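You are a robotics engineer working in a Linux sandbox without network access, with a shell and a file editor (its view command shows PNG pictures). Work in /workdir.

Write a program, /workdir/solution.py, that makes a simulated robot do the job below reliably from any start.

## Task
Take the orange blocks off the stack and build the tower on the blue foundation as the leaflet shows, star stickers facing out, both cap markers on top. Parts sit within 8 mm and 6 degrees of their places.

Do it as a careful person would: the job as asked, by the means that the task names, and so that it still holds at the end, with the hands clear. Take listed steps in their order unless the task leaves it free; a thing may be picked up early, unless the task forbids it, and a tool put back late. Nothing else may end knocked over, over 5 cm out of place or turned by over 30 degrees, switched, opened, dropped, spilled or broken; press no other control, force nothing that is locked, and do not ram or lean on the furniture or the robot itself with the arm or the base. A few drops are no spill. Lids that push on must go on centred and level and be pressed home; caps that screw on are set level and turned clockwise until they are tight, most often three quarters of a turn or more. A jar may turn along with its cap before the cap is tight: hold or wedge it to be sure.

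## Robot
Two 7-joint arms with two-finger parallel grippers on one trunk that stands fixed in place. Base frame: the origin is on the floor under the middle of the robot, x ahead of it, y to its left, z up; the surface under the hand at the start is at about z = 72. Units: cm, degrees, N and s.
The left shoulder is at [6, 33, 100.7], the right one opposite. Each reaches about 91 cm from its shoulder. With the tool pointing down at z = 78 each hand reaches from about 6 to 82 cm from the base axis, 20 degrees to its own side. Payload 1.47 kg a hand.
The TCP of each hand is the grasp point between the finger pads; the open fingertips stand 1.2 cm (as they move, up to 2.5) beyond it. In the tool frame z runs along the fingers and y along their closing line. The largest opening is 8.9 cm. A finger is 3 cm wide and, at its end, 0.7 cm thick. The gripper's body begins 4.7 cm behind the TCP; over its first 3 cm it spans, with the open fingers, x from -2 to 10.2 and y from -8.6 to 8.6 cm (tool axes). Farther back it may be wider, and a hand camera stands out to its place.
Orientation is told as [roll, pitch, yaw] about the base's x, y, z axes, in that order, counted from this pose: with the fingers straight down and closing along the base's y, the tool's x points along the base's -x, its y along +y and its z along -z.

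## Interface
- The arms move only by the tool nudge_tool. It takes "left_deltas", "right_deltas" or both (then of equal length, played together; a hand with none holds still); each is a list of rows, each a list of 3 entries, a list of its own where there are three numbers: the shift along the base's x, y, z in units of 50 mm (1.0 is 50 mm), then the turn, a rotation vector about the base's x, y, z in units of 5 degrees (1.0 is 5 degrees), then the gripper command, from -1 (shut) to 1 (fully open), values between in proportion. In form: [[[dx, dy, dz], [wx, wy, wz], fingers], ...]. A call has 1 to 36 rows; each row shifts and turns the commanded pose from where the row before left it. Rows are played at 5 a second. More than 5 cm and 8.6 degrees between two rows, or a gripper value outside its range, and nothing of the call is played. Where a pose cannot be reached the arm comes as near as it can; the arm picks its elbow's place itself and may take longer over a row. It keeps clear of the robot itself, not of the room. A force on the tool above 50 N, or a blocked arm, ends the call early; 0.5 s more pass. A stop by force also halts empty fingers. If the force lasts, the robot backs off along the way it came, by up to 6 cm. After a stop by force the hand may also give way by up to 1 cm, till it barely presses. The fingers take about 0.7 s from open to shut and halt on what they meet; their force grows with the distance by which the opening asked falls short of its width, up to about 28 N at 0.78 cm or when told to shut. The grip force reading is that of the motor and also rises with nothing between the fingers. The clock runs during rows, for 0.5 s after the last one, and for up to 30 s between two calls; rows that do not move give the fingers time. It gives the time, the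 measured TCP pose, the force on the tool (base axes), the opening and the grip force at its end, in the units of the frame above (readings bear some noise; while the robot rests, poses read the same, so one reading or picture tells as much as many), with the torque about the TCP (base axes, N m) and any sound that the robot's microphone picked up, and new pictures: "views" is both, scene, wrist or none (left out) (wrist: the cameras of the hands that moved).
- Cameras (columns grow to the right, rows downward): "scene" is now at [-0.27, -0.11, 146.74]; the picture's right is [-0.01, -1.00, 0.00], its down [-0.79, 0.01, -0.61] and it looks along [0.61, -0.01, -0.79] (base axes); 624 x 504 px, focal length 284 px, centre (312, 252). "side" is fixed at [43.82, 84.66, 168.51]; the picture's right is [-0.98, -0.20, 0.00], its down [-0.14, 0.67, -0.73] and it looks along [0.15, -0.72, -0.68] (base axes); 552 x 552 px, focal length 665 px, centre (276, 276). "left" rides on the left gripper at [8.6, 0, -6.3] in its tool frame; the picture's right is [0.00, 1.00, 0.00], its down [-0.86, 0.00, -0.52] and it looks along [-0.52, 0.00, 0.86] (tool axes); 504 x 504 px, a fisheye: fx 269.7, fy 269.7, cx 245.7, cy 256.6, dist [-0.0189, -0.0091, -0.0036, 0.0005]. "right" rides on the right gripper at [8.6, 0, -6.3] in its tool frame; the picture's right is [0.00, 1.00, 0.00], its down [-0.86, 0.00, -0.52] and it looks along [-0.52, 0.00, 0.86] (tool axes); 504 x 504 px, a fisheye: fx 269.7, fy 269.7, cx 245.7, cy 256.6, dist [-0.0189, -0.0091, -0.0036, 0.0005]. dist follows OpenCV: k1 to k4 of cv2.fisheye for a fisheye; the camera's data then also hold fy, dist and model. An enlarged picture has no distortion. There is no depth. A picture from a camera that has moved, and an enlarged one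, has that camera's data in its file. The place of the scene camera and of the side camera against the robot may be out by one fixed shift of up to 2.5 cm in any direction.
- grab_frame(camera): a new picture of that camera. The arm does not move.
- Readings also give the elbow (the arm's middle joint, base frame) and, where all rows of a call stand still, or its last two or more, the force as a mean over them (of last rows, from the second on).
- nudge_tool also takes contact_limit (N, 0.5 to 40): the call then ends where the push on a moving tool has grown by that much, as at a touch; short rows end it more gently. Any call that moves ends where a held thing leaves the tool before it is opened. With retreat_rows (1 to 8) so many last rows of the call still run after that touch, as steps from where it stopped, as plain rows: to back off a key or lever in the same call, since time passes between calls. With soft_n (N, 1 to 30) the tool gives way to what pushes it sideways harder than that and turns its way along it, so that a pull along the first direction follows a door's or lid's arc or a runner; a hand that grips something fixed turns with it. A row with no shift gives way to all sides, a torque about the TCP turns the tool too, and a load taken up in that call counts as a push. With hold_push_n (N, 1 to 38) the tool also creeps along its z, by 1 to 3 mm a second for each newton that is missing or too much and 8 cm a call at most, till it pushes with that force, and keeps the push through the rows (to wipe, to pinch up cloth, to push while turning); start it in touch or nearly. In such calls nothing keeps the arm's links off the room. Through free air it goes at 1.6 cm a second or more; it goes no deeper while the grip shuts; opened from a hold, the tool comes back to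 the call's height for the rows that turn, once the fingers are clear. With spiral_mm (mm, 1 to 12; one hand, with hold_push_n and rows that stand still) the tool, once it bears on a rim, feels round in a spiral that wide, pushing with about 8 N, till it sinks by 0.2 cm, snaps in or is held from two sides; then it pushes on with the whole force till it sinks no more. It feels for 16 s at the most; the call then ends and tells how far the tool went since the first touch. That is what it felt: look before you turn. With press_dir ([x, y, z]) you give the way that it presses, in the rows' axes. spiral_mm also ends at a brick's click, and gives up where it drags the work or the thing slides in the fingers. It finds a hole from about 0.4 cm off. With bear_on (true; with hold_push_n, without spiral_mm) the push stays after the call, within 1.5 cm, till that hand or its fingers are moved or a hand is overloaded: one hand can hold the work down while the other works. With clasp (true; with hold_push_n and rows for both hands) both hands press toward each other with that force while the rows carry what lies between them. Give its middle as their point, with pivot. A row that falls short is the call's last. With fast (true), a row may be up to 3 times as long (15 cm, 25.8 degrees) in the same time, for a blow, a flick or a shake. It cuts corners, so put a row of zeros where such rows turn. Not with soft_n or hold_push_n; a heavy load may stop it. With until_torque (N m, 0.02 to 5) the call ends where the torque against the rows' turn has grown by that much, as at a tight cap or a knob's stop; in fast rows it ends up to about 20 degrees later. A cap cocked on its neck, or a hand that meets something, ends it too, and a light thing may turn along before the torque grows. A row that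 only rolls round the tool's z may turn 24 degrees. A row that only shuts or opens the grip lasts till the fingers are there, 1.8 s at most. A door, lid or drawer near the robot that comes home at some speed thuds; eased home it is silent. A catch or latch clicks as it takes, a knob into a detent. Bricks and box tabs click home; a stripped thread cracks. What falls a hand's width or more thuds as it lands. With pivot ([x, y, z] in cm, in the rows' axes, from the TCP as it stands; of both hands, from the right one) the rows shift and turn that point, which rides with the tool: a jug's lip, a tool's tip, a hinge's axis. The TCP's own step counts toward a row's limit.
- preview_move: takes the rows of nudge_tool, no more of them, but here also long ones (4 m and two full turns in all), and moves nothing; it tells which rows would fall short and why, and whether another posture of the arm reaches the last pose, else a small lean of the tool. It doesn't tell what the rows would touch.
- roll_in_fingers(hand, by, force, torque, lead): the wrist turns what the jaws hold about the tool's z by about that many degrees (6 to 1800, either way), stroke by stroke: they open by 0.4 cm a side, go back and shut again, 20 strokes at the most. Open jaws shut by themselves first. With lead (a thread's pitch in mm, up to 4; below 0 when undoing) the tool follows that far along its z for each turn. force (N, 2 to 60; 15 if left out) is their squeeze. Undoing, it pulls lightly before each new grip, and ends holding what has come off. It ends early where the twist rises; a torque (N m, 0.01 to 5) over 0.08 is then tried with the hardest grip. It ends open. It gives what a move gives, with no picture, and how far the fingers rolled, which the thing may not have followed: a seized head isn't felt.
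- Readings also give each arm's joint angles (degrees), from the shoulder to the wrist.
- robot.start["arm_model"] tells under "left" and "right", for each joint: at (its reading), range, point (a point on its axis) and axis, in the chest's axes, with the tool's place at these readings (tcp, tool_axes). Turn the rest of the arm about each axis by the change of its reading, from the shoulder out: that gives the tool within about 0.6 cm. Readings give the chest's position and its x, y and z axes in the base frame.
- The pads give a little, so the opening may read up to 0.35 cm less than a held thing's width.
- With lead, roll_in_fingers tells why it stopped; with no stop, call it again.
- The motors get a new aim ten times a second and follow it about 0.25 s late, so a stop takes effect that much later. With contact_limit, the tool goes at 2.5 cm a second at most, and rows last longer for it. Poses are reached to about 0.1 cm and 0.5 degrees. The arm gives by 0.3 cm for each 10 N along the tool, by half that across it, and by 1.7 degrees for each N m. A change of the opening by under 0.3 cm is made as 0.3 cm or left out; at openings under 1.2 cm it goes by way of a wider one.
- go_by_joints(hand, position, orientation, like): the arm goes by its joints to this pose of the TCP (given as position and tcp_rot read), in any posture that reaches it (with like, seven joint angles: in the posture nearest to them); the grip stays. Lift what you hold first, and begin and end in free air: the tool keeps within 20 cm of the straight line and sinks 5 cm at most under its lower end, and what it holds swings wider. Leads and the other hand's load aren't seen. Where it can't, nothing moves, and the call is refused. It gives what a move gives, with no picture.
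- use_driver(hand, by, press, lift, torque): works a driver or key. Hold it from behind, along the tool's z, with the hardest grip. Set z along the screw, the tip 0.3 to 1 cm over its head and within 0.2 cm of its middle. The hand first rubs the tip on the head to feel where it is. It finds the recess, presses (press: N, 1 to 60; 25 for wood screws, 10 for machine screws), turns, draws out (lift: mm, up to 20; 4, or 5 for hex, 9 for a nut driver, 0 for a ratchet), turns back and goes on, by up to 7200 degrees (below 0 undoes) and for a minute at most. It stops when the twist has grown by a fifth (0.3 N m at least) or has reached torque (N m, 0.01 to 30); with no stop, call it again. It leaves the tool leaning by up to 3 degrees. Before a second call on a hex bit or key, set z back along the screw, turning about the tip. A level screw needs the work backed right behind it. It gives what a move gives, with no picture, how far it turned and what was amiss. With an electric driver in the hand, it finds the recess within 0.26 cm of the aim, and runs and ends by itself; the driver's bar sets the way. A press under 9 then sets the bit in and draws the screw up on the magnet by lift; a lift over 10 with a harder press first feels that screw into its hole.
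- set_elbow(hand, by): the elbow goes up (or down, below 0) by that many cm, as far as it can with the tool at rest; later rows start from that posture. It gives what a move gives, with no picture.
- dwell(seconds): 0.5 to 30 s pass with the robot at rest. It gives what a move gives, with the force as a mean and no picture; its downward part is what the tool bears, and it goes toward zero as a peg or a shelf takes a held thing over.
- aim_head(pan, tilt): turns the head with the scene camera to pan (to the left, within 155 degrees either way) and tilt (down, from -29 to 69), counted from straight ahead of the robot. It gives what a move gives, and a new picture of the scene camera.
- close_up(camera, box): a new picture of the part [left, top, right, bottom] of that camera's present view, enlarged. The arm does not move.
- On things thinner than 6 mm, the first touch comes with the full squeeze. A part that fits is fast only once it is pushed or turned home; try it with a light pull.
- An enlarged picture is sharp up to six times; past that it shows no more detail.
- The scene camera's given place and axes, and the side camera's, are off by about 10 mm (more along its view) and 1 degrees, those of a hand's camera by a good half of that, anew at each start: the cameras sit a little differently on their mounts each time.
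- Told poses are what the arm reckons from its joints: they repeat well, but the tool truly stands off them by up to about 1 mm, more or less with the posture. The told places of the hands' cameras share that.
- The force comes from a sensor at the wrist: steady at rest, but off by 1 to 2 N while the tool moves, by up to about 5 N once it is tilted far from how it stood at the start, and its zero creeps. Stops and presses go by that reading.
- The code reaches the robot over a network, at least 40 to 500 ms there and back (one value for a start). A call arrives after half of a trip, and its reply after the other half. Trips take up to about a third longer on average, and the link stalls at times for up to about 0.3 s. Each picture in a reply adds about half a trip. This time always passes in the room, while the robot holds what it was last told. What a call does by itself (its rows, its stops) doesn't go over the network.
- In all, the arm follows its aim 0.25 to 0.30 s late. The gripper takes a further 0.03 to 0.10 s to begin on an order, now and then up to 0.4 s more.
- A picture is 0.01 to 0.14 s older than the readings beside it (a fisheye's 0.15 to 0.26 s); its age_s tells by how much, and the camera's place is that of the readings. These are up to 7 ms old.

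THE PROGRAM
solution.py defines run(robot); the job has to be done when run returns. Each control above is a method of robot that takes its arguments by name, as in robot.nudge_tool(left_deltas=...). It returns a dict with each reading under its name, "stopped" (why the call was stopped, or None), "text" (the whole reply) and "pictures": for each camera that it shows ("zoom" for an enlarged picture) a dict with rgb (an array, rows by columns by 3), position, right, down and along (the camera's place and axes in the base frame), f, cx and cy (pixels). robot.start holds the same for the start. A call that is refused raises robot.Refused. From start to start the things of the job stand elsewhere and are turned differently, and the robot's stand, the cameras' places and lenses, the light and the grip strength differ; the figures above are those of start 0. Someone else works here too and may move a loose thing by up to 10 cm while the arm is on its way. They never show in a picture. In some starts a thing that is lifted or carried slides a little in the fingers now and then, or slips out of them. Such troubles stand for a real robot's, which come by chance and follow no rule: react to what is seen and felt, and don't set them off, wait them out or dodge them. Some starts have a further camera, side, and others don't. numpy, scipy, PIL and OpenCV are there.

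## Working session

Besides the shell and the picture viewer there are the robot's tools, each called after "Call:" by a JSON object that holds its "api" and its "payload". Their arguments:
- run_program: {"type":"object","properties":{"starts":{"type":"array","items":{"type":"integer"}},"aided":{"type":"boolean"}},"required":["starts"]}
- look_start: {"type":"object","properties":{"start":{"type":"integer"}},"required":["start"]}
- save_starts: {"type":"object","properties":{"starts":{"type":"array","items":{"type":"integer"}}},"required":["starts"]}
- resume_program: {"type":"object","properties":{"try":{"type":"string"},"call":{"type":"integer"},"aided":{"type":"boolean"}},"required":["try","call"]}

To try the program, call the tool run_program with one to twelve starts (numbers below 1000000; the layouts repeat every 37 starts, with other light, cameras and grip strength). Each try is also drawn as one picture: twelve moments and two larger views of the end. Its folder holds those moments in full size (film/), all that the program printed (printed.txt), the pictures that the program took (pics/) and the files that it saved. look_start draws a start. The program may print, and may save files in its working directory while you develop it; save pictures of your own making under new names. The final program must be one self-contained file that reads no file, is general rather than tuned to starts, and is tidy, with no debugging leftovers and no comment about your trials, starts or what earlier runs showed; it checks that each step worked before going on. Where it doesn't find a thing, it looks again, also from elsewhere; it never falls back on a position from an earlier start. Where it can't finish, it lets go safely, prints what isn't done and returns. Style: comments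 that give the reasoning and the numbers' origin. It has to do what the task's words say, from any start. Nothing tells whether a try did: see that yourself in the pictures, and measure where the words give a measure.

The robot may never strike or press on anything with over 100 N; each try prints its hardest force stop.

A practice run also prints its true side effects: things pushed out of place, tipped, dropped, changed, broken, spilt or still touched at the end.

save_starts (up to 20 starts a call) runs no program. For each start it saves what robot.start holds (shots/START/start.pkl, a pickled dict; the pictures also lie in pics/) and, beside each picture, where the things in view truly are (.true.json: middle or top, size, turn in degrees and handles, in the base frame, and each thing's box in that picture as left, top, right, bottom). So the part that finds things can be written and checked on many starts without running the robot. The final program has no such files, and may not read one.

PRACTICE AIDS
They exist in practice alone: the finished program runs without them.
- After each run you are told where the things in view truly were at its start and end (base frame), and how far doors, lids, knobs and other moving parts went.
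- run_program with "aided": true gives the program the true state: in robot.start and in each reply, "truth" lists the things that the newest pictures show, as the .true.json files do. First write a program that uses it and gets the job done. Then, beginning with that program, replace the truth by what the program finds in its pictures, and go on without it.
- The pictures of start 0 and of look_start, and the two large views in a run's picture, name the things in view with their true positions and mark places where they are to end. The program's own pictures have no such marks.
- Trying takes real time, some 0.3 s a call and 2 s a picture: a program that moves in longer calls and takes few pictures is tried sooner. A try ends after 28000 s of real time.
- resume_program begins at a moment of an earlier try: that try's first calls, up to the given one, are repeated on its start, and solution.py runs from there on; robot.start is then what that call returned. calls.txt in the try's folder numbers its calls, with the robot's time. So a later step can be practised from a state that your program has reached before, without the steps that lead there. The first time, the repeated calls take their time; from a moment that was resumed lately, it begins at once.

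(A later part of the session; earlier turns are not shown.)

View /workdir/v/m.png

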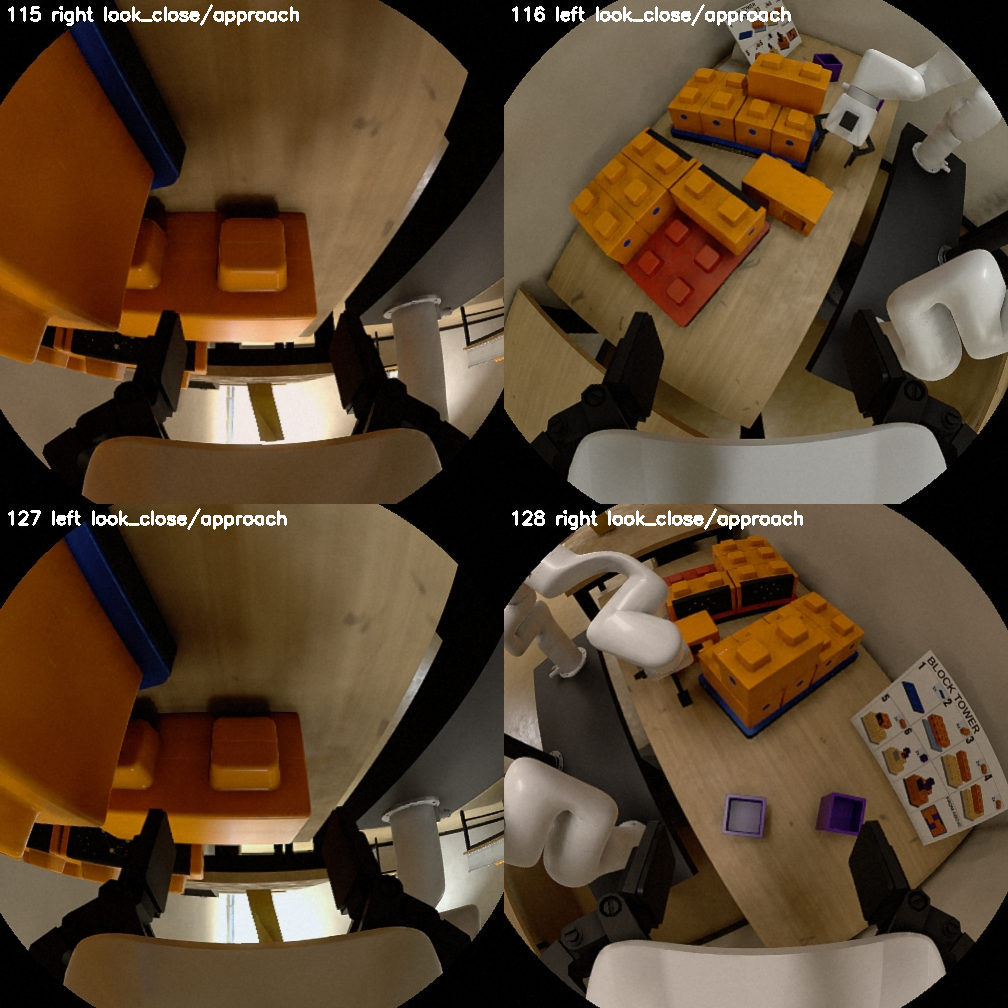

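```bash
cd /workdir && cat /tmp/m/out.txt | tail -45 && wc -l src/*.py && cat build.sh && ps aux | grep python | head
```

```text
0 ['The tower stands as the leaflet shows.'] t 576 calls 219 looks 132
1 ['The tower stands as the leaflet shows.'] t 575 calls 217 looks 132
2 ['The tower stands as the leaflet shows.'] t 571 calls 217 looks 132
3 ['The tower stands as the leaflet shows.'] t 585 calls 220 looks 132
4 ['The tower stands as the leaflet shows.'] t 564 calls 217 looks 132
   313 src/10_head.py
   202 src/20_motion.py
    84 src/22_joints.py
   109 src/25_arm.py
   115 src/30_view.py
   194 src/32_fit.py
   116 src/34_search.py
   246 src/36_eyes.py
   450 src/40_plan.py
   307 src/50_job.py
  2136 total
#!/bin/bash
# build.sh [aided|dev]: concatenates src/*.py into solution.py
cd /workdir
case "$1" in
  aided) cat src/10_head.py src/20_motion.py src/22_joints.py src/25_arm.py dev/aided.py src/40_plan.py src/50_job.py dev/log.py > solution.py;;
  dev) cat src/*.py dev/hooks.py > solution.py;;
  sab) cat src/*.py dev/hooks.py dev/sabotage.py > solution.py;;
  *) cat src/*.py > solution.py;;
esac
python3 -c "import ast;ast.parse(open('solution.py').read())"
agent    13313  0.0  0.0   4320  2636 ?        S    13:07   0:00 grep python
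```

```bash
cd /workdir && cat src/50_job.py
```

```text
# ---------------------------------------------------------------- the job

def tool_pose(arm, x, y, z, camera_side, lean):
    """The left hand with its camera to that side (a bearing) and its fingers leaning that way; the right mirrors it."""
    side = np.sign(arm.reach.shoulder[1])
    return pose(turn([0, 0, side * camera_side + 180]) @ turn([0, lean, 0]) @ DOWN, (x, side * y, z))


PARKED = (34, 44, 126, -60, 45)          # out of the other arm's way, with the middle of the table in view
# High views of the whole table. The hand turns widely between them, which shows how its camera sits.
ROUND = (PARKED, (42, 44, 124, 120, 0), (44, 44, 124, 0, 35), (44, 16, 124, -40, 40), (46, 8, 124, -90, 0))
OTHER_ROUND = ((30, 52, 124, -30, 35), (52, 42, 124, -70, 40), (58, 30, 124, 30, 25), (56, 10, 124, -60, 20),
               (36, 18, 124, 0, 15))
SLIDE_PER_GAP = 4.0                      # the stud's taper: the jaws close by 1 mm as it slides out by 4 mm
MOST_CARRIES = 45                        # twelve parts, with ample room for relays and mishaps


class Job:
    def __init__(self, robot):
        self.arms = {hand: Arm(robot, hand) for hand in HANDS}
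        self.world = World()
        self.eyes = Eyes(robot, self.world, self.arms)
        self.planner = Planner(self.world, {hand: arm.reach for hand, arm in self.arms.items()})
        self.rounds = itertools.cycle((ROUND, OTHER_ROUND))
        self.missing = []            # things that the latest survey did not find; each survey seeks them anew

    # ---- getting about

    def other(self, arm):
        return self.arms[other_hand(arm.hand)]

    def go(self, arm, goal):
        """Takes an empty hand to a pose along a free path."""
        if max(difference(arm.aim, goal)) > 1:
            hand, obstacles = hand_points(arm.opening), self.world.obstacles()
            path = arm.reach.route(arm.angles, arm.aim, goal, hand, obstacles, *EMPTY_ROOM)
            if path is None:
                raise Trouble(f'the {arm.hand} hand has no free path')
            arm.follow(path, BRISK)

    def rise(self, arm):
        """Takes an empty hand up over everything; where no path seems free, by feeling its way."""
        perch = arm.reach.perch(arm.aim, self.world.obstacles())
        try:
            self.go(arm, perch)
        except Trouble:
            arm.feel([perch], 1.5 * BUMP)                    # it may have to slip out past something

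    def travel(self, arm, goal, posture=None):
        """Takes an empty hand up, over by its joints, and down to a pose, so that it arrives in a chosen posture."""
        obstacles, joints = self.world.obstacles(), arm.reach.joints
        self.rise(arm)
        if posture is None:
            posture = joints.postures(arm.reach.perch(goal, obstacles), [0])[0]
        home = joints.postures(tool_pose(arm, 42, 36, 128, 0, 0), [0])[0]
        # A wide swing can be refused, as the tool would stray too far from the straight line; smaller ones are not.
        for stops in ([posture], [(arm.angles + posture) / 2, posture], [home, posture]):
            if all(joints.clear_between(arm.angles, stop, obstacles) and arm.swing(stop) for stop in stops):
                return self.go(arm, goal)
        raise Trouble(f'the {arm.hand} arm cannot change its posture')

    def park(self, arm):
        goal = tool_pose(arm, *PARKED)
        if max(difference(arm.aim, goal)) > 3:
            self.travel(arm, goal)

    def viewpoint(self, arm, T):
        """From just off a part, the hand backs away along its fingers to see more of it, as far as there is room."""
        poses = shifted([T] * 3, np.outer((4.5, 3.0, 1.5), -T[:3, 2]))
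        good = (arm.reach.spare(poses) > 0) & arm.reach.clear(poses, body_points(OPEN), self.world.obstacles(), 1.0)
        return poses[good.argmax()] if good.any() else T

    # ---- looking

    def look_round(self, places):
        views = []
        for arm in self.arms.values():
            self.park(self.other(arm))
            if arm.opening < OPEN:
                self.rise(arm)
                arm.jaws(OPEN)
            for place in places:
                with contextlib.suppress(Trouble):           # the other views will do
                    self.travel(arm, tool_pose(arm, *place))
                    views.append(self.eyes.look(arm))
        return views

    def survey(self, doubtful=()):
        """Looks over the whole table, and again from other places while something does not show."""
        self.missing += doubtful
        for places in itertools.islice(self.rounds, 3):
            views = self.look_round(places)
            self.missing = self.eyes.review(views, self.missing) if self.eyes.calibrated else self.eyes.discover(views)
            if not self.missing:
                break
        self.planner.recount()
        for part in self.missing:
            print(f'A {part.kind} is nowhere to be seen.')
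        if not self.eyes.calibrated or any(part.kind not in GRIPS for part in self.missing):
            raise GiveUp('the kit was not found')
        self.world.note_walls()

    def look_close(self, arm):
        """Views from a hand and from the parked one. Only the first tells exactly where things are for that hand."""
        views = [self.eyes.look(arm), self.eyes.look(self.other(arm))]
        views[1].slack *= 8
        return views

    # ---- one carry

    def confirm(self, views, part):
        """Measures a thing from near by. Returns whether it is still where it was."""
        expected = part.T
        if not self.eyes.confirm(views, part):
            raise Trouble(f'the {part.kind} does not show where it should')
        return near(expected, part.T, 1.5, 8)

    def approach(self, arm, carry):
        """Brings the open hand near the part and measures it. Returns whether it lies the way up that was planned."""
        part, grip = carry.part, carry.grip
        self.park(self.other(arm))
        self.rise(arm)
        arm.opening = grip['opening']
        self.travel(arm, self.viewpoint(arm, stand_off(part.T, grip)), carry.posture)
        if abs(arm.gap - arm.opening) > 0.3:
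            arm.jaws(arm.opening)
        views = self.look_close(arm)
        if not self.confirm(views, part):
            raise Trouble(f'the {part.kind} has been moved')
        measured = part.T
        if carry.rough:              # only from so near can a cap's mouth be told surely from its socket
            self.eyes.turn_right(views, part)
        if not near(measured, part.T, 1.5, 8):
            self.world.settle(part)
            return False
        return True

    def take(self, arm, carry):
        """Grips the part and lifts it clear."""
        part, grip = carry.part, carry.grip
        touched = arm.feel([stand_off(part.T, grip), part.T @ grip['T']], BUMP)
        if not touched:
            arm.jaws(0)
        if touched or abs(arm.gap - grip['width']) > 0.45:
            arm.jaws(grip['opening'])
            arm.glide([stand_off(part.T, grip)])
            raise Trouble(f'the grip on a {part.kind} failed')
        sidestep, first_gap = self.planner.sidestep(part, part.T), arm.gap
        arm.load, arm.held, arm.swung, part.plate = part, inverse(arm.T) @ part.T, carry.rough, None
        if carry.rough:
            arm.glide([shifted(arm.aim, sidestep + (0, 0, grip['lift']))])
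            arm.held = inverse(carry.hold['T'])
        else:
            arm.glide([raised(arm.aim, grip['lift'])])
            slide = SLIDE_PER_GAP * max(first_gap - arm.gap, 0)
            arm.held = inverse(arm.T) @ raised(part.T, -slide)
            arm.glide([raised(arm.aim, slide), shifted(arm.aim, sidestep + (0, 0, slide))])

    def bring(self, arm, carry, spot):
        """Carries the load to just beside and over the spot."""
        hover, hull, obstacles = self.planner.errand(carry, arm.held, spot)
        if near(arm.aim, hover, 4, 8):
            return arm.glide([hover])
        paths = (arm.reach.route(arm.angles, arm.aim, hover, hull, obstacles, margin, 1.5) for margin in MARGINS)
        path = next((path for path in paths if path is not None), None)
        if path is None:
            raise Trouble(f'the {carry.part.kind} has no free path')
        arm.follow(path, STEADY)

    def seat(self, arm, carry, spot):
        """Measures the load and its spot, and lowers it by touch till it sits down."""
        part = carry.part
        # A socket takes a stud from 6 mm off. Should it ride on the stud twice all the same, places round it are tried.
        for offset in ((0, 0), (0, 0), (0.8, 0), (-0.8, 0), (0, 0.8), (0, -0.8)):
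            views = self.look_close(arm)
            still = not spot.plate or self.confirm(views, spot.plate)
            if not self.eyes.check_grip(views, arm) and (spot.plate or not arm.swung):
                raise Trouble(f'the {part.kind} has turned in the fingers')
            if still:
                goal = shifted(spot.released() @ inverse(arm.held), spot.seated()[:3, :2] @ offset)
                touched = arm.feel([raised(goal, HOVER), raised(goal, -2)], SEATING)
                height = arm.T[2, 3] - goal[2, 3]
                if touched and (height < STUD_HEIGHT / 2 or not spot.plate):
                    return
                arm.glide([raised(arm.aim, max(HOVER - height, 1))])
            elif self.planner.within_reach(carry, spot):
                self.bring(arm, carry, spot)
            else:
                raise Trouble(f'the {spot.plate.kind} has been moved out of reach')
        raise Trouble(f'the {part.kind} does not sit down')

    def nudge_home(self, arm, spot):
        """A block that came in tipped may hang on the far stud below it, and then it leans 1.5 cm toward the robot.

        The back of the far finger pushes its near stud outward, and stops 0.7 cm short of a block that sits.
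        """
        outward = np.sign(spot.tip) * spot.seated()[:3, 0]
        corners = apply(arm.aim, grid([-1.5, 1.5], [-OPEN / 2 - 0.7, OPEN / 2 + 0.7], [fingertip(OPEN)]))
        aim = spot.seated()[:3, 3] + (0, 0, LAYER + 1.0) - outward * ((PITCH + STUD_WIDTH) / 2 + 0.7)
        end = shifted(arm.aim, aim - corners[np.argmax(corners @ (outward - (0, 0, 1)))])
        start = shifted(end, -2.5 * outward)
        arm.glide([raised(start, UNSEAT)], 1.2)
        arm.feel([start, end], LIGHT)
        arm.glide([raised(start, UNSEAT)], 1.2)

    def let_go(self, arm, hold, spot):
        part, arm.load = arm.load, None
        arm.jaws(OPEN if spot.tip else hold['opening'])
        spot.receive(part)
        off = shifted(arm.aim, (part.T if spot.tip else spot.released())[:3, :3] @ hold['off'])
        if spot.tip:
            arm.glide([off])
            self.nudge_home(arm, spot)
        arm.glide([off, self.viewpoint(arm, off)], 1.2)

    def put(self, arm, carry, spot):
        """Sets the load down on a spot, lets go, and checks how it stands."""
        self.bring(arm, carry, spot)
        if spot.roll:
            arm.feel([spot.released() @ carry.hold['T']], LIGHT)
            return self.let_go(arm, carry.hold, spot)
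        self.seat(arm, carry, spot)
        self.let_go(arm, carry.hold, spot)
        if not self.confirm(self.look_close(arm), carry.part) or (spot.slot and not spot.slot.holds(carry.part)):
            raise Trouble(f'the {carry.part.kind} does not stand as it should')

    def unload(self, arm, carry, origin):
        """Sets a load down that can't go on: on a free spot if there is a way, else gently on whatever is below.

        One that has been knocked round in the fingers is not carried any farther, as it could sweep things along.
        """
        spots = self.planner.refuges(carry, origin) if self.eyes.check_grip(self.look_close(arm), arm) else ()
        for spot in itertools.islice(spots, 4):
            if arm.load:
                with contextlib.suppress(Trouble):
                    self.put(arm, carry, spot)
        arm.set_down()

    def push(self, arm, shove):
        """Pushes a part along till it is there or catches on something, and takes the fingers away from it."""
        part, start = shove.part, shove.part.T @ shove.grip['T']
        if not arm.feel([stand_off(part.T, shove.grip), start], BUMP):
            arm.feel([shifted(start, shove.shift)], BUMP)
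            back = shifted(arm.aim, -RUN_UP * shove.shift / np.linalg.norm(shove.shift))
            part.T = shifted(part.T, (back - start)[:3, 3])
            arm.glide([back])
        arm.glide([raised(arm.aim, SWING)])

    def carry_out(self, carry):
        """Makes one carry, and then looks over the whole table if anything is in doubt or a step is finished."""
        arm, part, plates = self.arms[carry.hand], carry.part, (self.world.stack, self.world.foundation)
        origin = [] if part.astray() else [Spot(part.plate, inverse(part.plate.T) @ part.T if part.plate else part.T)]
        step, doubtful = self.planner.open_step(), [part] if carry.rough else []
        try:
            if not self.approach(arm, carry):
                return
            if isinstance(carry, Shove):
                self.push(arm, carry)
            else:
                self.take(arm, carry)
                self.put(arm, carry, carry.spot)
        except Trouble as trouble:
            print(f'Looking again, as {trouble}.')
            doubtful = [part]
            if arm.load:
                self.unload(arm, carry, origin)
        self.planner.tried[part] = self.planner.tried[part] + [carry] if doubtful else []
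        # A close view suits the hand that took it, but its errors of a millimetre or two must not add up.
        for plate in filter(self.world.unmoved, plates):
            self.world.move(plate, self.world.surveyed[plate])
        if doubtful or step is not self.planner.open_step() or not all(map(self.world.unmoved, plates)):
            self.survey(doubtful)

    def build(self):
        """Works till a look over the whole table shows the finished tower, or leaves no way to go on."""
        self.survey()
        for _ in range(MOST_CARRIES):
            if self.planner.open_step() is None:
                return
            carry = self.planner.next_carry()
            if carry is None:
                self.survey()
                carry = self.planner.next_carry()
            if carry is None:
                return
            self.carry_out(carry)

    def stand_down(self):
        """Empties both hands, takes them clear of the work, and tells how far the job got."""
        for arm in self.arms.values():
            with contextlib.suppress(Trouble):
                arm.set_down()
                self.park(arm)
        undone = [slot.name for slot in self.planner.slots if not slot.part]
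        print('Not done: ' + '; '.join(undone) + '.' if undone else 'The tower stands as the leaflet shows.')


def run(robot):
    job = Job(robot)
    try:
        job.build()
    except (GiveUp, Trouble) as why:
        print(f'Stopping, as {why}.')
    finally:
        job.stand_down()
```

```bash
cd /workdir && cat src/40_plan.py
```

```text
# ---------------------------------------------------------------- the leaflet, and how to get a part to its place

class Slot:
    """A place in the tower, in the foundation's frame."""

    def __init__(self, name, kind, x, y, layer, yaw=0, starred=False):
        self.name, self.kind, self.starred = name, kind, starred
        self.T = upright(x * PITCH, y * PITCH, PLATE + layer * LAYER, yaw)
        self.period = 360 if starred else 180 if kind == 'block' else 90      # turns that leave the part the same
        self.part = None

    def holds(self, part):
        """Whether a part sits here, to within the task's 8 mm and 6 degrees."""
        if (part.kind, part.starred) != (self.kind, self.starred) or not part.plate or part.plate.kind != 'foundation':
            return False
        miss = inverse(part.plate.T @ self.T) @ part.T
        return np.linalg.norm(miss[:3, 3]) < 0.8 and abs(wrap(yaw_of(miss), self.period)) < 6


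def tower_steps():
    """The leaflet's steps 2 to 6, with x to the right and y to the back. Half a turn leaves the tower the same."""
    return [[Slot(f'step 2, block {n + 1}', 'block', x, 0, 0, 90) for n, x in enumerate((-1.5, -0.5, 0.5, 1.5))],
            [Slot(f'step 3, block {n + 1}', 'block', x, 0.5, 1) for n, x in enumerate((-1, 1))],
            [Slot(f'step 4, block {n + 1}', 'block', x, -0.5, 1) for n, x in enumerate((-1, 1))],
            [Slot('step 5, back starred block', 'block', 0, 0.5, 2, 180, True),
             Slot('step 5, front starred block', 'block', 0, -0.5, 2, 0, True)],
            [Slot('step 6, back cap', 'cap', -0.5, 0.5, 3), Slot('step 6, front cap', 'cap', 0.5, -0.5, 3)]]


UNSEAT = STUD_HEIGHT + 1.2       # a lift that takes a part off its studs, or the fingers off a part
HOVER = STUD_HEIGHT + 1.7        # where a carried part waits over its place, with room for a slide in the fingers
SWING = 10.0                     # a lift that lets a block, taken lying on its side, swing down under the fingers
FALLEN = 40.0                    # tilted by more than this, a part is first set up again
RUN_UP = 1.5                     # fingers that are to push a part come down this far from it
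MARGINS = (1.6, 1.1, 0.6)        # room round a carried part: as planned, and what may be given up on the way
EMPTY_ROOM = (1.0, 3.0)          # room round an empty hand, and how much higher it goes where it can reach
MOST_TRIES = 8                   # a part that so many carries in a row have not set right is left alone
RELAY_COST = 10.0                # a set-down on the way weighs about as much as a very steep lean
# A way to hold a part: the tool's pose in the part's frame, the shift in it that takes the fingers off,
# and how far the hand goes straight up or down with the part.
GRIP = np.dtype([('T', float, (4, 4)), ('off', float, 3), ('lift', float), ('lean', float),
                 ('width', float), ('opening', float)])


def grips_on(places, depth, leans, width, opening, back=0, swings=False):
    """Grips from both sides at some places: poses whose z points out of the part, and x along the closing line.

    The hand may lean about that line. A stud tapers, so a leaning pad bears on it with its lowest corner alone,
    and that corner goes to the place. In a hole the corner goes this deep, and the 3 cm wide finger is centred.
    Each grip comes twice: as the part is taken, and as it is set down. By then a block that was taken lying has
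    swung into line about that corner, but for some 10 degrees that the pads' friction holds.
    The fingers leave an upright part straight up, and a fallen one by going this far back along themselves.
    """
    def grip(place, lean, lift):
        R, angle = turn([lean, 0, 0]) @ turn([0, 0, -90]) @ DOWN, np.radians(abs(lean) + 1e-6)
        aside = np.sign(lean) * (depth * np.tan(angle) - min(depth / np.tan(angle), 3 * np.cos(angle))) / 2
        T = place @ pose(R, (0, aside, -depth) - R @ (-1.5 * np.sign(lean), 0, fingertip(width)))
        return T, -back * T[:3, 2] if back else UNSEAT * place[:3, 2], SWING if back else lift, lean, width, opening

    places = [place @ upright(0, 0, 0, side) for place in places for side in (0, 180)]
    return np.array([[grip(place, lean, UNSEAT), grip(place, np.clip(lean, -10, 10) if swings else lean, HOVER)]
                     for lean in leans for place in places], GRIP)


# The jaws close along a block's length, so that its weight does not turn it between the pads.
STUDS = [upright(x, 0, LAYER + 0.35) for x in (-PITCH / 2, PITCH / 2)]
WALLS = [upright(0, 0, 0, yaw) @ upright((BODY['cap'][0] - CAP_WALL) / 2, 0, BODY['cap'][2])
         for yaw in (0, 90, 180, 270)]
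# The openings leave over 1 cm on each side of a stud or wall, several times what a close view may be off.
GRIPS = {'block': grips_on(STUDS, 0, (-20, -10, 0, 12, 20, 30, 40, 50, 60), STUD_WIDTH, 7.4),
         'cap': grips_on(WALLS, 2.9, (-20, -10, 0, 10, 20, 30, 40), CAP_WALL, 3.4)}
# A fallen part is taken by whatever faces up or aside: a block on its end across its upper stud, and one that
# lies upside down by the wall between its sockets. A cap just fits between the open jaws, from any side.
ACROSS = grips_on([stud @ upright(0, 0, 0, 90) for stud in STUDS], 0, (-60, -50, 50, 60), STUD_WIDTH, 7.4, 5, True)
UNDERSIDE = [pose(turn([180, 0, 0]))]
AROUND = [upright(0, 0, BODY['cap'][2] / 2, yaw) @ pose(turn([roll, 0, 0]))
          for yaw in (0, 90) for roll in range(0, 360, 20)]
FALLEN_GRIPS = {
    'block': np.vstack([grips_on(STUDS, 0, (-85, -72, -60, -45, -20, 0, 20, 45, 60, 72, 85), STUD_WIDTH, 7.4, 5, True),
                        ACROSS[abs(ACROSS['T'][:, 0, 0, 3]) > PITCH / 2],
                        grips_on(UNDERSIDE, 2.0, (-50, -40, -20, 0, 20, 40, 50), PITCH - SOCKET, 7.4, 5)]),
    'cap': np.vstack([grips_on(WALLS, 2.3, (-55, -40, -25, 0, 25, 40, 55), CAP_WALL, 3.4, 5),
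                      grips_on(AROUND, -1.0, (0,), BODY['cap'][0], OPEN, 8)])}


def stand_off(T, grip):
    """The tool's pose just clear of a part that lies at T."""
    return T @ shifted(grip['T'], grip['off'])


class Spot:
    """Where a part is to be set down: on a plate's studs (pose in the plate's frame) or on the table."""

    def __init__(self, plate, T, slot=None, tip=0.0, roll=0.0):
        self.plate, self.local, self.slot = plate, T, slot
        self.tip = tip               # beyond the arm's reach a block comes in tipped up by this, its near edge first
        self.roll = roll             # a part that is laid on its side is let go this far short, and falls the rest

    def seated(self):
        return self.local if self.plate is None else self.plate.T @ self.local

    def released(self):
        """The pose in which the part is let go. Tipping draws the sockets' far rims in, which is made up for."""
        edge = upright(-np.sign(self.tip) * BODY['block'][0] / 2, 0, 0)
        return self.seated() @ edge @ pose(turn([self.roll, -self.tip, 0]), (self.tip / 55, 0, 0)) @ inverse(edge)

    def receive(self, part):
        """Notes that the part now sits here. Returns the slot that this fills, if any."""
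        part.T, part.plate, part.handled = self.seated(), self.plate, True
        if self.slot:
            self.slot.part = part
        return self.slot


class Carry:
    """One hand takes one part, in one grip, to one spot."""

    def __init__(self, hand, part, grips, spot):
        self.hand, self.part, self.spot = hand, part, spot
        self.grip, self.hold = grips
        self.rough = self.grip['lift'] == SWING      # then it is not known just how the part hangs, or how it will lie
        self.posture = None          # the joint angles to begin with, at the perch over the part


class Shove(Carry):
    """One hand, its fingers shut, pushes one part over the table. Its grip is the pose just behind the part."""

    def __init__(self, hand, part, sweep):
        grip = np.array((inverse(part.T) @ sweep[0], SWING * part.T[2, :3], SWING, 0, 0, 0), GRIP)[()]
        super().__init__(hand, part, (grip, grip), None)
        self.shift = (sweep[-1] - sweep[0])[:3, 3]


class Planner:
    def __init__(self, world, reach):
        self.world, self.reach = world, reach
        self.steps = tower_steps()
        self.slots = [slot for step in self.steps for slot in step]
        # Each part's carries since it was last set down exactly; another grip or the other hand is then preferred.
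        self.tried = collections.defaultdict(list)

    def recount(self):
        for slot in self.slots:
            slot.part = next((part for part in self.world.parts if slot.holds(part)), None)

    def open_step(self):
        return next((step for step in self.steps if not all(slot.part for slot in step)), None)

    def loose(self, kind):
        """The parts of a kind that are not yet in the tower."""
        built = [slot.part for slot in self.slots]
        return [part for part in self.world.parts if part.kind == kind and part not in built]

    # ---- one carry

    def sidestep(self, part, T):
        """A small shift away from the parts that stand right beside this pose, to go up or down clear of them.

        A fallen block swings half its width beyond its studs as it is lifted. If something high stands there and
        nothing on the other side, it is drawn that way.
        """
        if tilt_of(T) > 30:
            sides = np.array([apply(T, grid([-PITCH, 0, PITCH], [0], z)) for z in ([LAYER + 3, LAYER + 7], [-3, -7])])
            sides[..., 2] = T[2, 3] + 5
            ahead, behind = self.world.obstacles(part).lift_needed(sides, 2.0) > 0
            return T[:3, 2] * (-7, -7, 0) * (part.kind == 'block' and ahead and not behind)
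        away = np.zeros(2)
        size = np.array(BODY[part.kind][:2]) / 2
        for other in self.world.parts:
            if other is not part and other.kind in GRIPS and abs(other.T[2, 3] - T[2, 3]) < LAYER / 2:
                relative = inverse(T) @ other.T
                gap = abs(relative[:2, 3]) - size - abs(relative[:2, :2]) @ BODY[other.kind][:2] / 2
                if gap.max() < 1.5 and gap.min() < -2:
                    away[gap.argmax()] -= np.sign(relative[gap.argmax(), 3])
        return np.r_[T[:2, :2] @ np.sign(away) * 1.6, 0]

    def strain(self, hand, part, grips, T, obstacles):
        """For each grip, how near the arm is to full stretch with the part at pose T; infinite where it won't do."""
        reach, tools, off = self.reach[hand], T @ grips['T'], stand_off(T, grips)
        over = shifted(tools, np.outer(grips['lift'], (0, 0, 1)))
        spare = np.min([reach.spare(poses) for poses in (tools, off, over, shifted(over, self.sidestep(part, T)))], 0)
        good = (spare >= 0) & (tools[:, 2, 2] < -0.3)
        for poses, opening in itertools.product((tools, off) if tilt_of(T) > 5 else (tools,), set(grips['opening'])):
            some = good & (grips['opening'] == opening)
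            if some.any():
                good[some] = (reach.clear(poses[some], body_points(opening), obstacles, 0.8) &
                              reach.clear(poses[some], finger_points(opening), obstacles, 0.1))
        return np.where(good, np.maximum(3 - spare, 0), np.inf)

    def errand(self, carry, held, spot):
        """For a part held at this pose in the tool frame: the hover beside the spot, the load's hull, the obstacles."""
        part, hold = carry.part, carry.hold
        hover = shifted(spot.released() @ inverse(held), self.sidestep(part, spot.seated()) + (0, 0, hold['lift']))
        hull = [apply(T, part.skin()) for T in ([held, inverse(carry.grip['T'])] if carry.rough else [held])]
        return hover, np.vstack([hand_points(hold['width']), *hull]), self.world.obstacles(part)

    def options(self, part, T, spots):
        """Carries of the part from pose T to any of the spots, as (cost, carry), the cheapest first."""
        grips = (GRIPS if tilt_of(T) < FALLEN else FALLEN_GRIPS)[part.kind]
        if 5 < tilt_of(T) < FALLEN and not any(spot.plate for spot in spots):       # for the table, any grip will do
            grips = np.vstack([grips, FALLEN_GRIPS[part.kind]])
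        obstacles, found = self.world.obstacles(part), []
        # A block that comes in tipped leans over its near end, so nothing may stand there.
        ends = grid([-BODY['block'][0] / 2, BODY['block'][0] / 2], [0], [LAYER])
        spots = [spot for spot in spots if not spot.plate or (obstacles.leave_room(part, spot.seated()) and (
            not spot.tip or obstacles.lift_needed(apply(spot.released(), ends), 0.05) < 0))]
        # A lean toward the camera's side brings it near to things, and a steep one leaves the pads little hold.
        lean = grips['lean'][:, 0]
        awkward = np.where(lean < 0, 2 - lean / 5, (lean > 0) * 1.5 + lean / 12 + (lean > 50) * 6)
        awkward += 5 * (grips['lift'][:, 0] == SWING)
        for hand in HANDS if len(self.tried[part]) < MOST_TRIES else ():
            taking = awkward + self.strain(hand, part, grips[:, 0], T, obstacles)
            taking += sum(1 + 1 * (grips['width'][:, 0] == carry.grip['width']) + 3 * (grips[:, 0] == carry.grip)
                          for carry in self.tried[part] if carry.hand == hand)
            usable, taking = grips[np.isfinite(taking)], taking[np.isfinite(taking)]
            for spot in spots if len(usable) else ():
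                goal = spot.released()
                rolls = self.reach[hand].wrist(np.array([T, goal]) @ usable['T'])[1] % 360
                cost = taking + self.strain(hand, part, usable[:, 1], goal, obstacles)
                cost += 1.5 * abs(spot.tip) + 10 * bool(spot.tip)         # a level set-down is much the surer
                cost += abs(rolls[:, 1] - rolls[:, 0]) / 60 + np.linalg.norm(goal[:2, 3] - T[:2, 3]) / 25
                found += [(cost[k], Carry(hand, part, usable[k], spot)) for k in np.flatnonzero(np.isfinite(cost))]
        return sorted(found, key=lambda option: option[0])

    def works(self, carry, T):
        """Whether the arm gets through the whole carry, from its perch before to its perch after, in some posture."""
        reach, grip, hold, goal = self.reach[carry.hand], carry.grip, carry.hold, carry.spot.released()
        hover, hull, obstacles = self.errand(carry, inverse(hold['T']), carry.spot)
        grasp, release = T @ grip['T'], goal @ hold['T']
        lifted = shifted(grasp, self.sidestep(carry.part, T) + (0, 0, grip['lift']))
        hand, everything = hand_points(grip['opening']), self.world.obstacles()
        ways = [next(reach.routes(reach.perch(P, everything), off, hand, obstacles, *EMPTY_ROOM), None)
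                for P, off in ((grasp, stand_off(T, grip)), (raised(release, 9), stand_off(goal, hold)))]
        if ways[0] is None or ways[1] is None:
            return False
        for path in itertools.islice(reach.routes(lifted, hover, hull, obstacles, MARGINS[0], 1.5), 0, 12, 4):
            chain = np.vstack([along(ways[0]), [grasp], along(path), [release], along(ways[1][::-1])])
            carry.posture, room = reach.joints.posture(chain, obstacles)
            if room > 0.3:
                return True
        return False

    def best(self, part, T, spots):
        """The cheapest carry that also has a free path, with its cost. Past the first few, only some are tried."""
        options = self.options(part, T, spots)
        options = options[:8] + options[8::len(options) // 12 + 1]
        return next(((cost, carry) for cost, carry in options if self.works(carry, T)), (np.inf, None))

    # ---- places to set a part down

    def goals(self, slot, tips=(0,)):
        return [Spot(self.world.foundation, slot.T @ upright(0, 0, 0, yaw), slot, tip)
                for yaw in range(0, 360, slot.period) for tip in tips]

    def resting_spots(self, part):
        """Free studs where a part can wait, other than a place that the leaflet keeps for a part to come."""
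        kept = [self.world.foundation.T @ slot.T for slot in self.slots]
        return [Spot(plate, T) for plate, T in self.world.seats(part)
                if min(difference(plate.T @ T, other)[0] for other in kept + [part.T]) > 1]

    def flat_spots(self, part, roll=0, yaws=range(0, 360, 45)):
        """Places on the table, 2 cm from other things. A part rolled about its length may also lie on the stack."""
        world, (middle, half) = self.world, (box[0] for box in part.boxes())
        places = np.array([upright(x, y, 0, yaw)
                           for x, y, yaw in grid(*map(np.arange, *world.table_top(), (4, 4)), yaws)])
        poses = places @ pose(turn([roll, 0, 0])) @ upright(*-middle)
        points = apply(poses, part.skin())
        highest = world.obstacles(part).lift_needed(points * (1, 1, 0), 2.0) - 2.0
        bearers = Obstacles(world.group(world.stack) if roll else [], TABLE, world.walls)
        quarters = grid([-1, 1], [-1, 1], [0])[:, None] * grid([0.3, 0.55, 0.8], [0.6, 0.85], [0]) * half
        ground = bearers.lift_needed(apply(places[:, None], quarters), 0.0).min(1)       # each quarter must be borne
        return [Spot(None, raised(T, height - points[..., 2].min()), roll=25 * np.sign(roll))
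                for T, height in zip(poses[ground > highest - 0.3], ground[ground > highest - 0.3])]

    def refuges(self, carry, origin):
        """Spots where a hand could get rid of its load: where it came from, or else the nearest."""
        part = carry.part
        spots = sorted(self.resting_spots(part) + self.flat_spots(part),
                       key=lambda spot: np.dot(difference(spot.seated(), part.T), (1, 0.2)))
        return (spot for spot in origin + spots if self.within_reach(carry, spot))

    def within_reach(self, carry, spot):
        obstacles = self.world.obstacles(carry.part)
        return np.isfinite(self.strain(carry.hand, carry.part, np.array([carry.hold]), spot.released(), obstacles)[0])

    # ---- a part that lies where no grip can get at it

    def slides(self, part):
        """Shifts along or across a part over free table, the best first: short ones that open it to many grips."""
        obstacles, grips, found = self.world.obstacles(part), FALLEN_GRIPS[part.kind][:, 0], []
        low, high = np.sort([*self.world.table_top(), part.middle()[:2]], 0)[::2]
        # What grazes the part by less than 2 cm only makes it glance off, or roll and ride up a little.
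        core = apply(part.T, part.skin() - 2 * np.sign(part.skin() - part.boxes()[0][0]))
        for way in turn(np.outer((0, 90, 180, 270), (0, 0, 1))) @ (*part.level_axis(), 0):
            for distance in range(3, 34, 3):
                T, middle = shifted(part.T, distance * way), (part.middle() + distance * way)[:2]
                if obstacles.lift_needed(core + distance * way, 0.0) > 0.5 or any(middle < low) or any(middle > high):
                    break
                count = sum(np.isfinite(self.strain(hand, part, grips, T, obstacles)).sum() for hand in HANDS)
                found += [(distance / 5 - min(count, 8), way, distance)] if count > 1 and distance > 3 else []
        return [slide[1:] for slide in sorted(found, key=lambda slide: slide[0])]

    def shoves(self, part):
        """Ways for a hand to bring about those shifts, with the poses that it goes through. Upright hands go first."""
        skin = apply(part.T, part.skin()) - part.middle()
        # The fingers push low, so that the part does not topple, or else from over a plate's studs or near its top.
        heights = (3.0, PLATE + STUD_HEIGHT + 1, part.middle()[2] + skin[:, 2].max() - 3 - TABLE)
        stances = grid(heights, (0, -20, 20, -40, 30), (0, 20, -20), (0, 180, 90, 270))
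        for way, distance in self.slides(part):
            x, y, _ = part.middle() + ((skin @ way).min() - 1.5 - RUN_UP) * way          # a finger is 3 cm wide
            behind = upright(x, y, TABLE, np.degrees(np.arctan2(way[1], way[0])))
            tools = [behind @ pose(turn([aside, back, 0]) @ turn([0, 0, yaw]) @ DOWN, (0, 0, height)) @
                     upright(0, 0, -fingertip(0)) for height, back, aside, yaw in stances]
            sweeps = shifted([tools] * 12, np.linspace(0, (distance + RUN_UP) * way, 12)[:, None])
            for hand, reach in self.reach.items():
                good = (reach.spare(sweeps) > 0) & reach.clear(sweeps, hand_points(0), self.world.obstacles(part), 0.8)
                good = good.all(0) & reach.clear(sweeps[0], hand_points(0), self.world.obstacles(), 0.5)
                yield from ((Shove(hand, part, sweep), sweep) for sweep in sweeps.swapaxes(0, 1)[good][:4])

    def dislodge(self, part):
        """A push that brings a part out to where it can be picked up, if there is one."""
        obstacles = self.world.obstacles()
        for shove, sweep in itertools.islice(self.shoves(part), 30 * (len(self.tried[part]) < MOST_TRIES)):
            reach, off = self.reach[shove.hand], stand_off(part.T, shove.grip)
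            for way in itertools.islice(
                    reach.routes(reach.perch(off, obstacles), off, hand_points(0), obstacles, *EMPTY_ROOM), 1):
                shove.posture, room = reach.joints.posture(np.vstack([along(way), sweep]), obstacles)
                if room > 0.3:
                    return shove
        return None

    # ---- the order of the work

    def plan(self, parts, slot):
        """The first carry on the cheapest way of getting any of the parts into the slot, with that way's cost."""
        for tips in ((0,), (4, -4, 8, -8, 12, -12, 16, -16, 20, -20))[:2 if slot.kind == 'block' else 1]:
            spots = self.goals(slot, tips)
            cost, carry = min((self.best(part, part.T, spots) for part in parts), key=lambda option: option[0])
            relays = []
            for part in parts if cost > RELAY_COST + 5 + 1.5 * tips[0] else ():
                for rest in self.resting_spots(part):
                    second = self.options(part, rest.seated(), spots)
                    first = self.options(part, part.T, [rest]) if second else []
                    if first:
                        relays.append((first[0][0] + second[0][0] + RELAY_COST, part, rest))
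            for estimate, part, rest in sorted(relays, key=lambda relay: relay[0])[:10]:
                if estimate < cost:
                    first, second = self.best(part, part.T, [rest]), self.best(part, rest.seated(), spots)
                    if first[0] + second[0] + RELAY_COST < cost:
                        cost, carry = first[0] + second[0] + RELAY_COST, first[1]
            if carry:
                break
        return cost, carry

    def fill(self, slot):
        """The plan for a slot. Parts that were moved before go first, then the stack from the top."""
        rank = {part: 99 if part.plate is not self.world.stack or part.handled else round(part.T[2, 3] / LAYER)
                for part in self.loose(slot.kind)
                if part.starred == slot.starred and not part.astray() and not self.world.covered(part)}
        for level in sorted(set(rank.values()), reverse=True):
            cost, carry = self.plan([part for part in rank if rank[part] == level], slot)
            if carry:
                return cost, carry
        return np.inf, None

    @contextlib.contextmanager
    def in_thought(self):
        """Whatever is done to the world and the slots in here is undone again."""
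        parts = list(self.world.parts)
        saved = [(thing, dict(vars(thing))) for thing in parts + self.slots]
        try:
            yield
        finally:
            self.world.parts = parts
            for thing, state in saved:
                vars(thing).update(state)

    def rehearse(self, order):
        """What it would cost to fill these slots in this order; infinite if no way is found."""
        total = 0.0
        with self.in_thought():
            for slot in order:
                for _ in range(3):
                    cost, carry = self.fill(slot)
                    if carry is None or carry.spot.receive(carry.part):
                        break
                    total += RELAY_COST + 5
                total += cost
        return total

    def arrange(self, step):
        """Orders a step's slots: from its far end, which the near parts may bar, unless the other way is easier."""
        first, last = (np.linalg.norm((self.world.foundation.T @ step[end].T)[:2, 3]) for end in (0, -1))
        if first < last:
            step.reverse()
        if self.rehearse(step[::-1]) < self.rehearse(step):
            step.reverse()

    def rescue(self):
        """A carry that brings a cap out from where the finished tower would hide it, if there is such a cap."""
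        goals = [goal for slot in self.slots if slot.kind == 'cap' and not slot.part for goal in self.goals(slot)]
        for cap in [cap for cap in self.loose('cap') if not cap.astray()]:
            spots = []
            with self.in_thought():
                self.world.parts += [Part('block', self.world.foundation.T @ slot.T) for slot in self.slots
                                     if slot.kind == 'block' and not slot.part]
                if self.best(cap, cap.T, goals)[1] is None:
                    spots = [(self.best(cap, spot.seated(), goals)[0], spot) for spot in self.flat_spots(cap, yaws=[0])]
            for cost, spot in sorted(spots, key=lambda option: option[0]):
                turned = [Spot(None, spot.local @ upright(0, 0, 0, yaw)) for yaw in (0, 90, 180, 270)]
                carry = self.best(cap, cap.T, turned)[1] if np.isfinite(cost) else None
                if carry:
                    return carry
        return None

    def tidy(self, part, slot):
        """A carry for a part that lies astray or in the tower's way: into the slot if it belongs there, else aside.

        A fallen part that can't be set up at once is first laid on its side, where a hand can then get at its top.
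        """
        fits = (part.kind, part.starred) == (slot.kind, slot.starred) and tilt_of(part.T) < FALLEN
        carry = self.plan([part], slot)[1] if fits else None
        studs = [spot for spot in self.resting_spots(part) if spot.plate is self.world.stack]
        for spots in (self.flat_spots(part), studs):         # the table forgives more than studs do
            carry = carry or self.best(part, part.T, spots)[1]
        if carry or tilt_of(part.T) < FALLEN:
            return carry
        grips, obstacles = FALLEN_GRIPS[part.kind][:, 0], self.world.obstacles(part)
        from_top = grips[grips['T'][:, 2, 2] < 0]
        return self.best(part, part.T, [
            spot for spot in self.flat_spots(part, 90) + self.flat_spots(part, -90)
            if any((self.strain(hand, part, from_top, spot.seated(), obstacles) == 0).sum() > 2 for hand in HANDS)])[1]

    def next_carry(self):
        """What to do next, in the leaflet's order; None if the tower stands or no way is found."""
        step = self.open_step()
        if step is None:
            return None
        if not any(slot.part for slot in step):
            self.arrange(step)
        slot = next(slot for slot in step if not slot.part)
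        strays = [part for kind in GRIPS for part in self.loose(kind)
                  if (part.astray() or part.plate is self.world.foundation) and not self.world.covered(part)]
        for part in sorted(strays, key=lambda part: -part.middle()[2]):
            carry = self.tidy(part, slot) or (self.dislodge(part) if part.astray() else None)
            if carry:
                return carry
        return (slot.kind == 'block' and self.rescue()) or self.fill(slot)[1]
```

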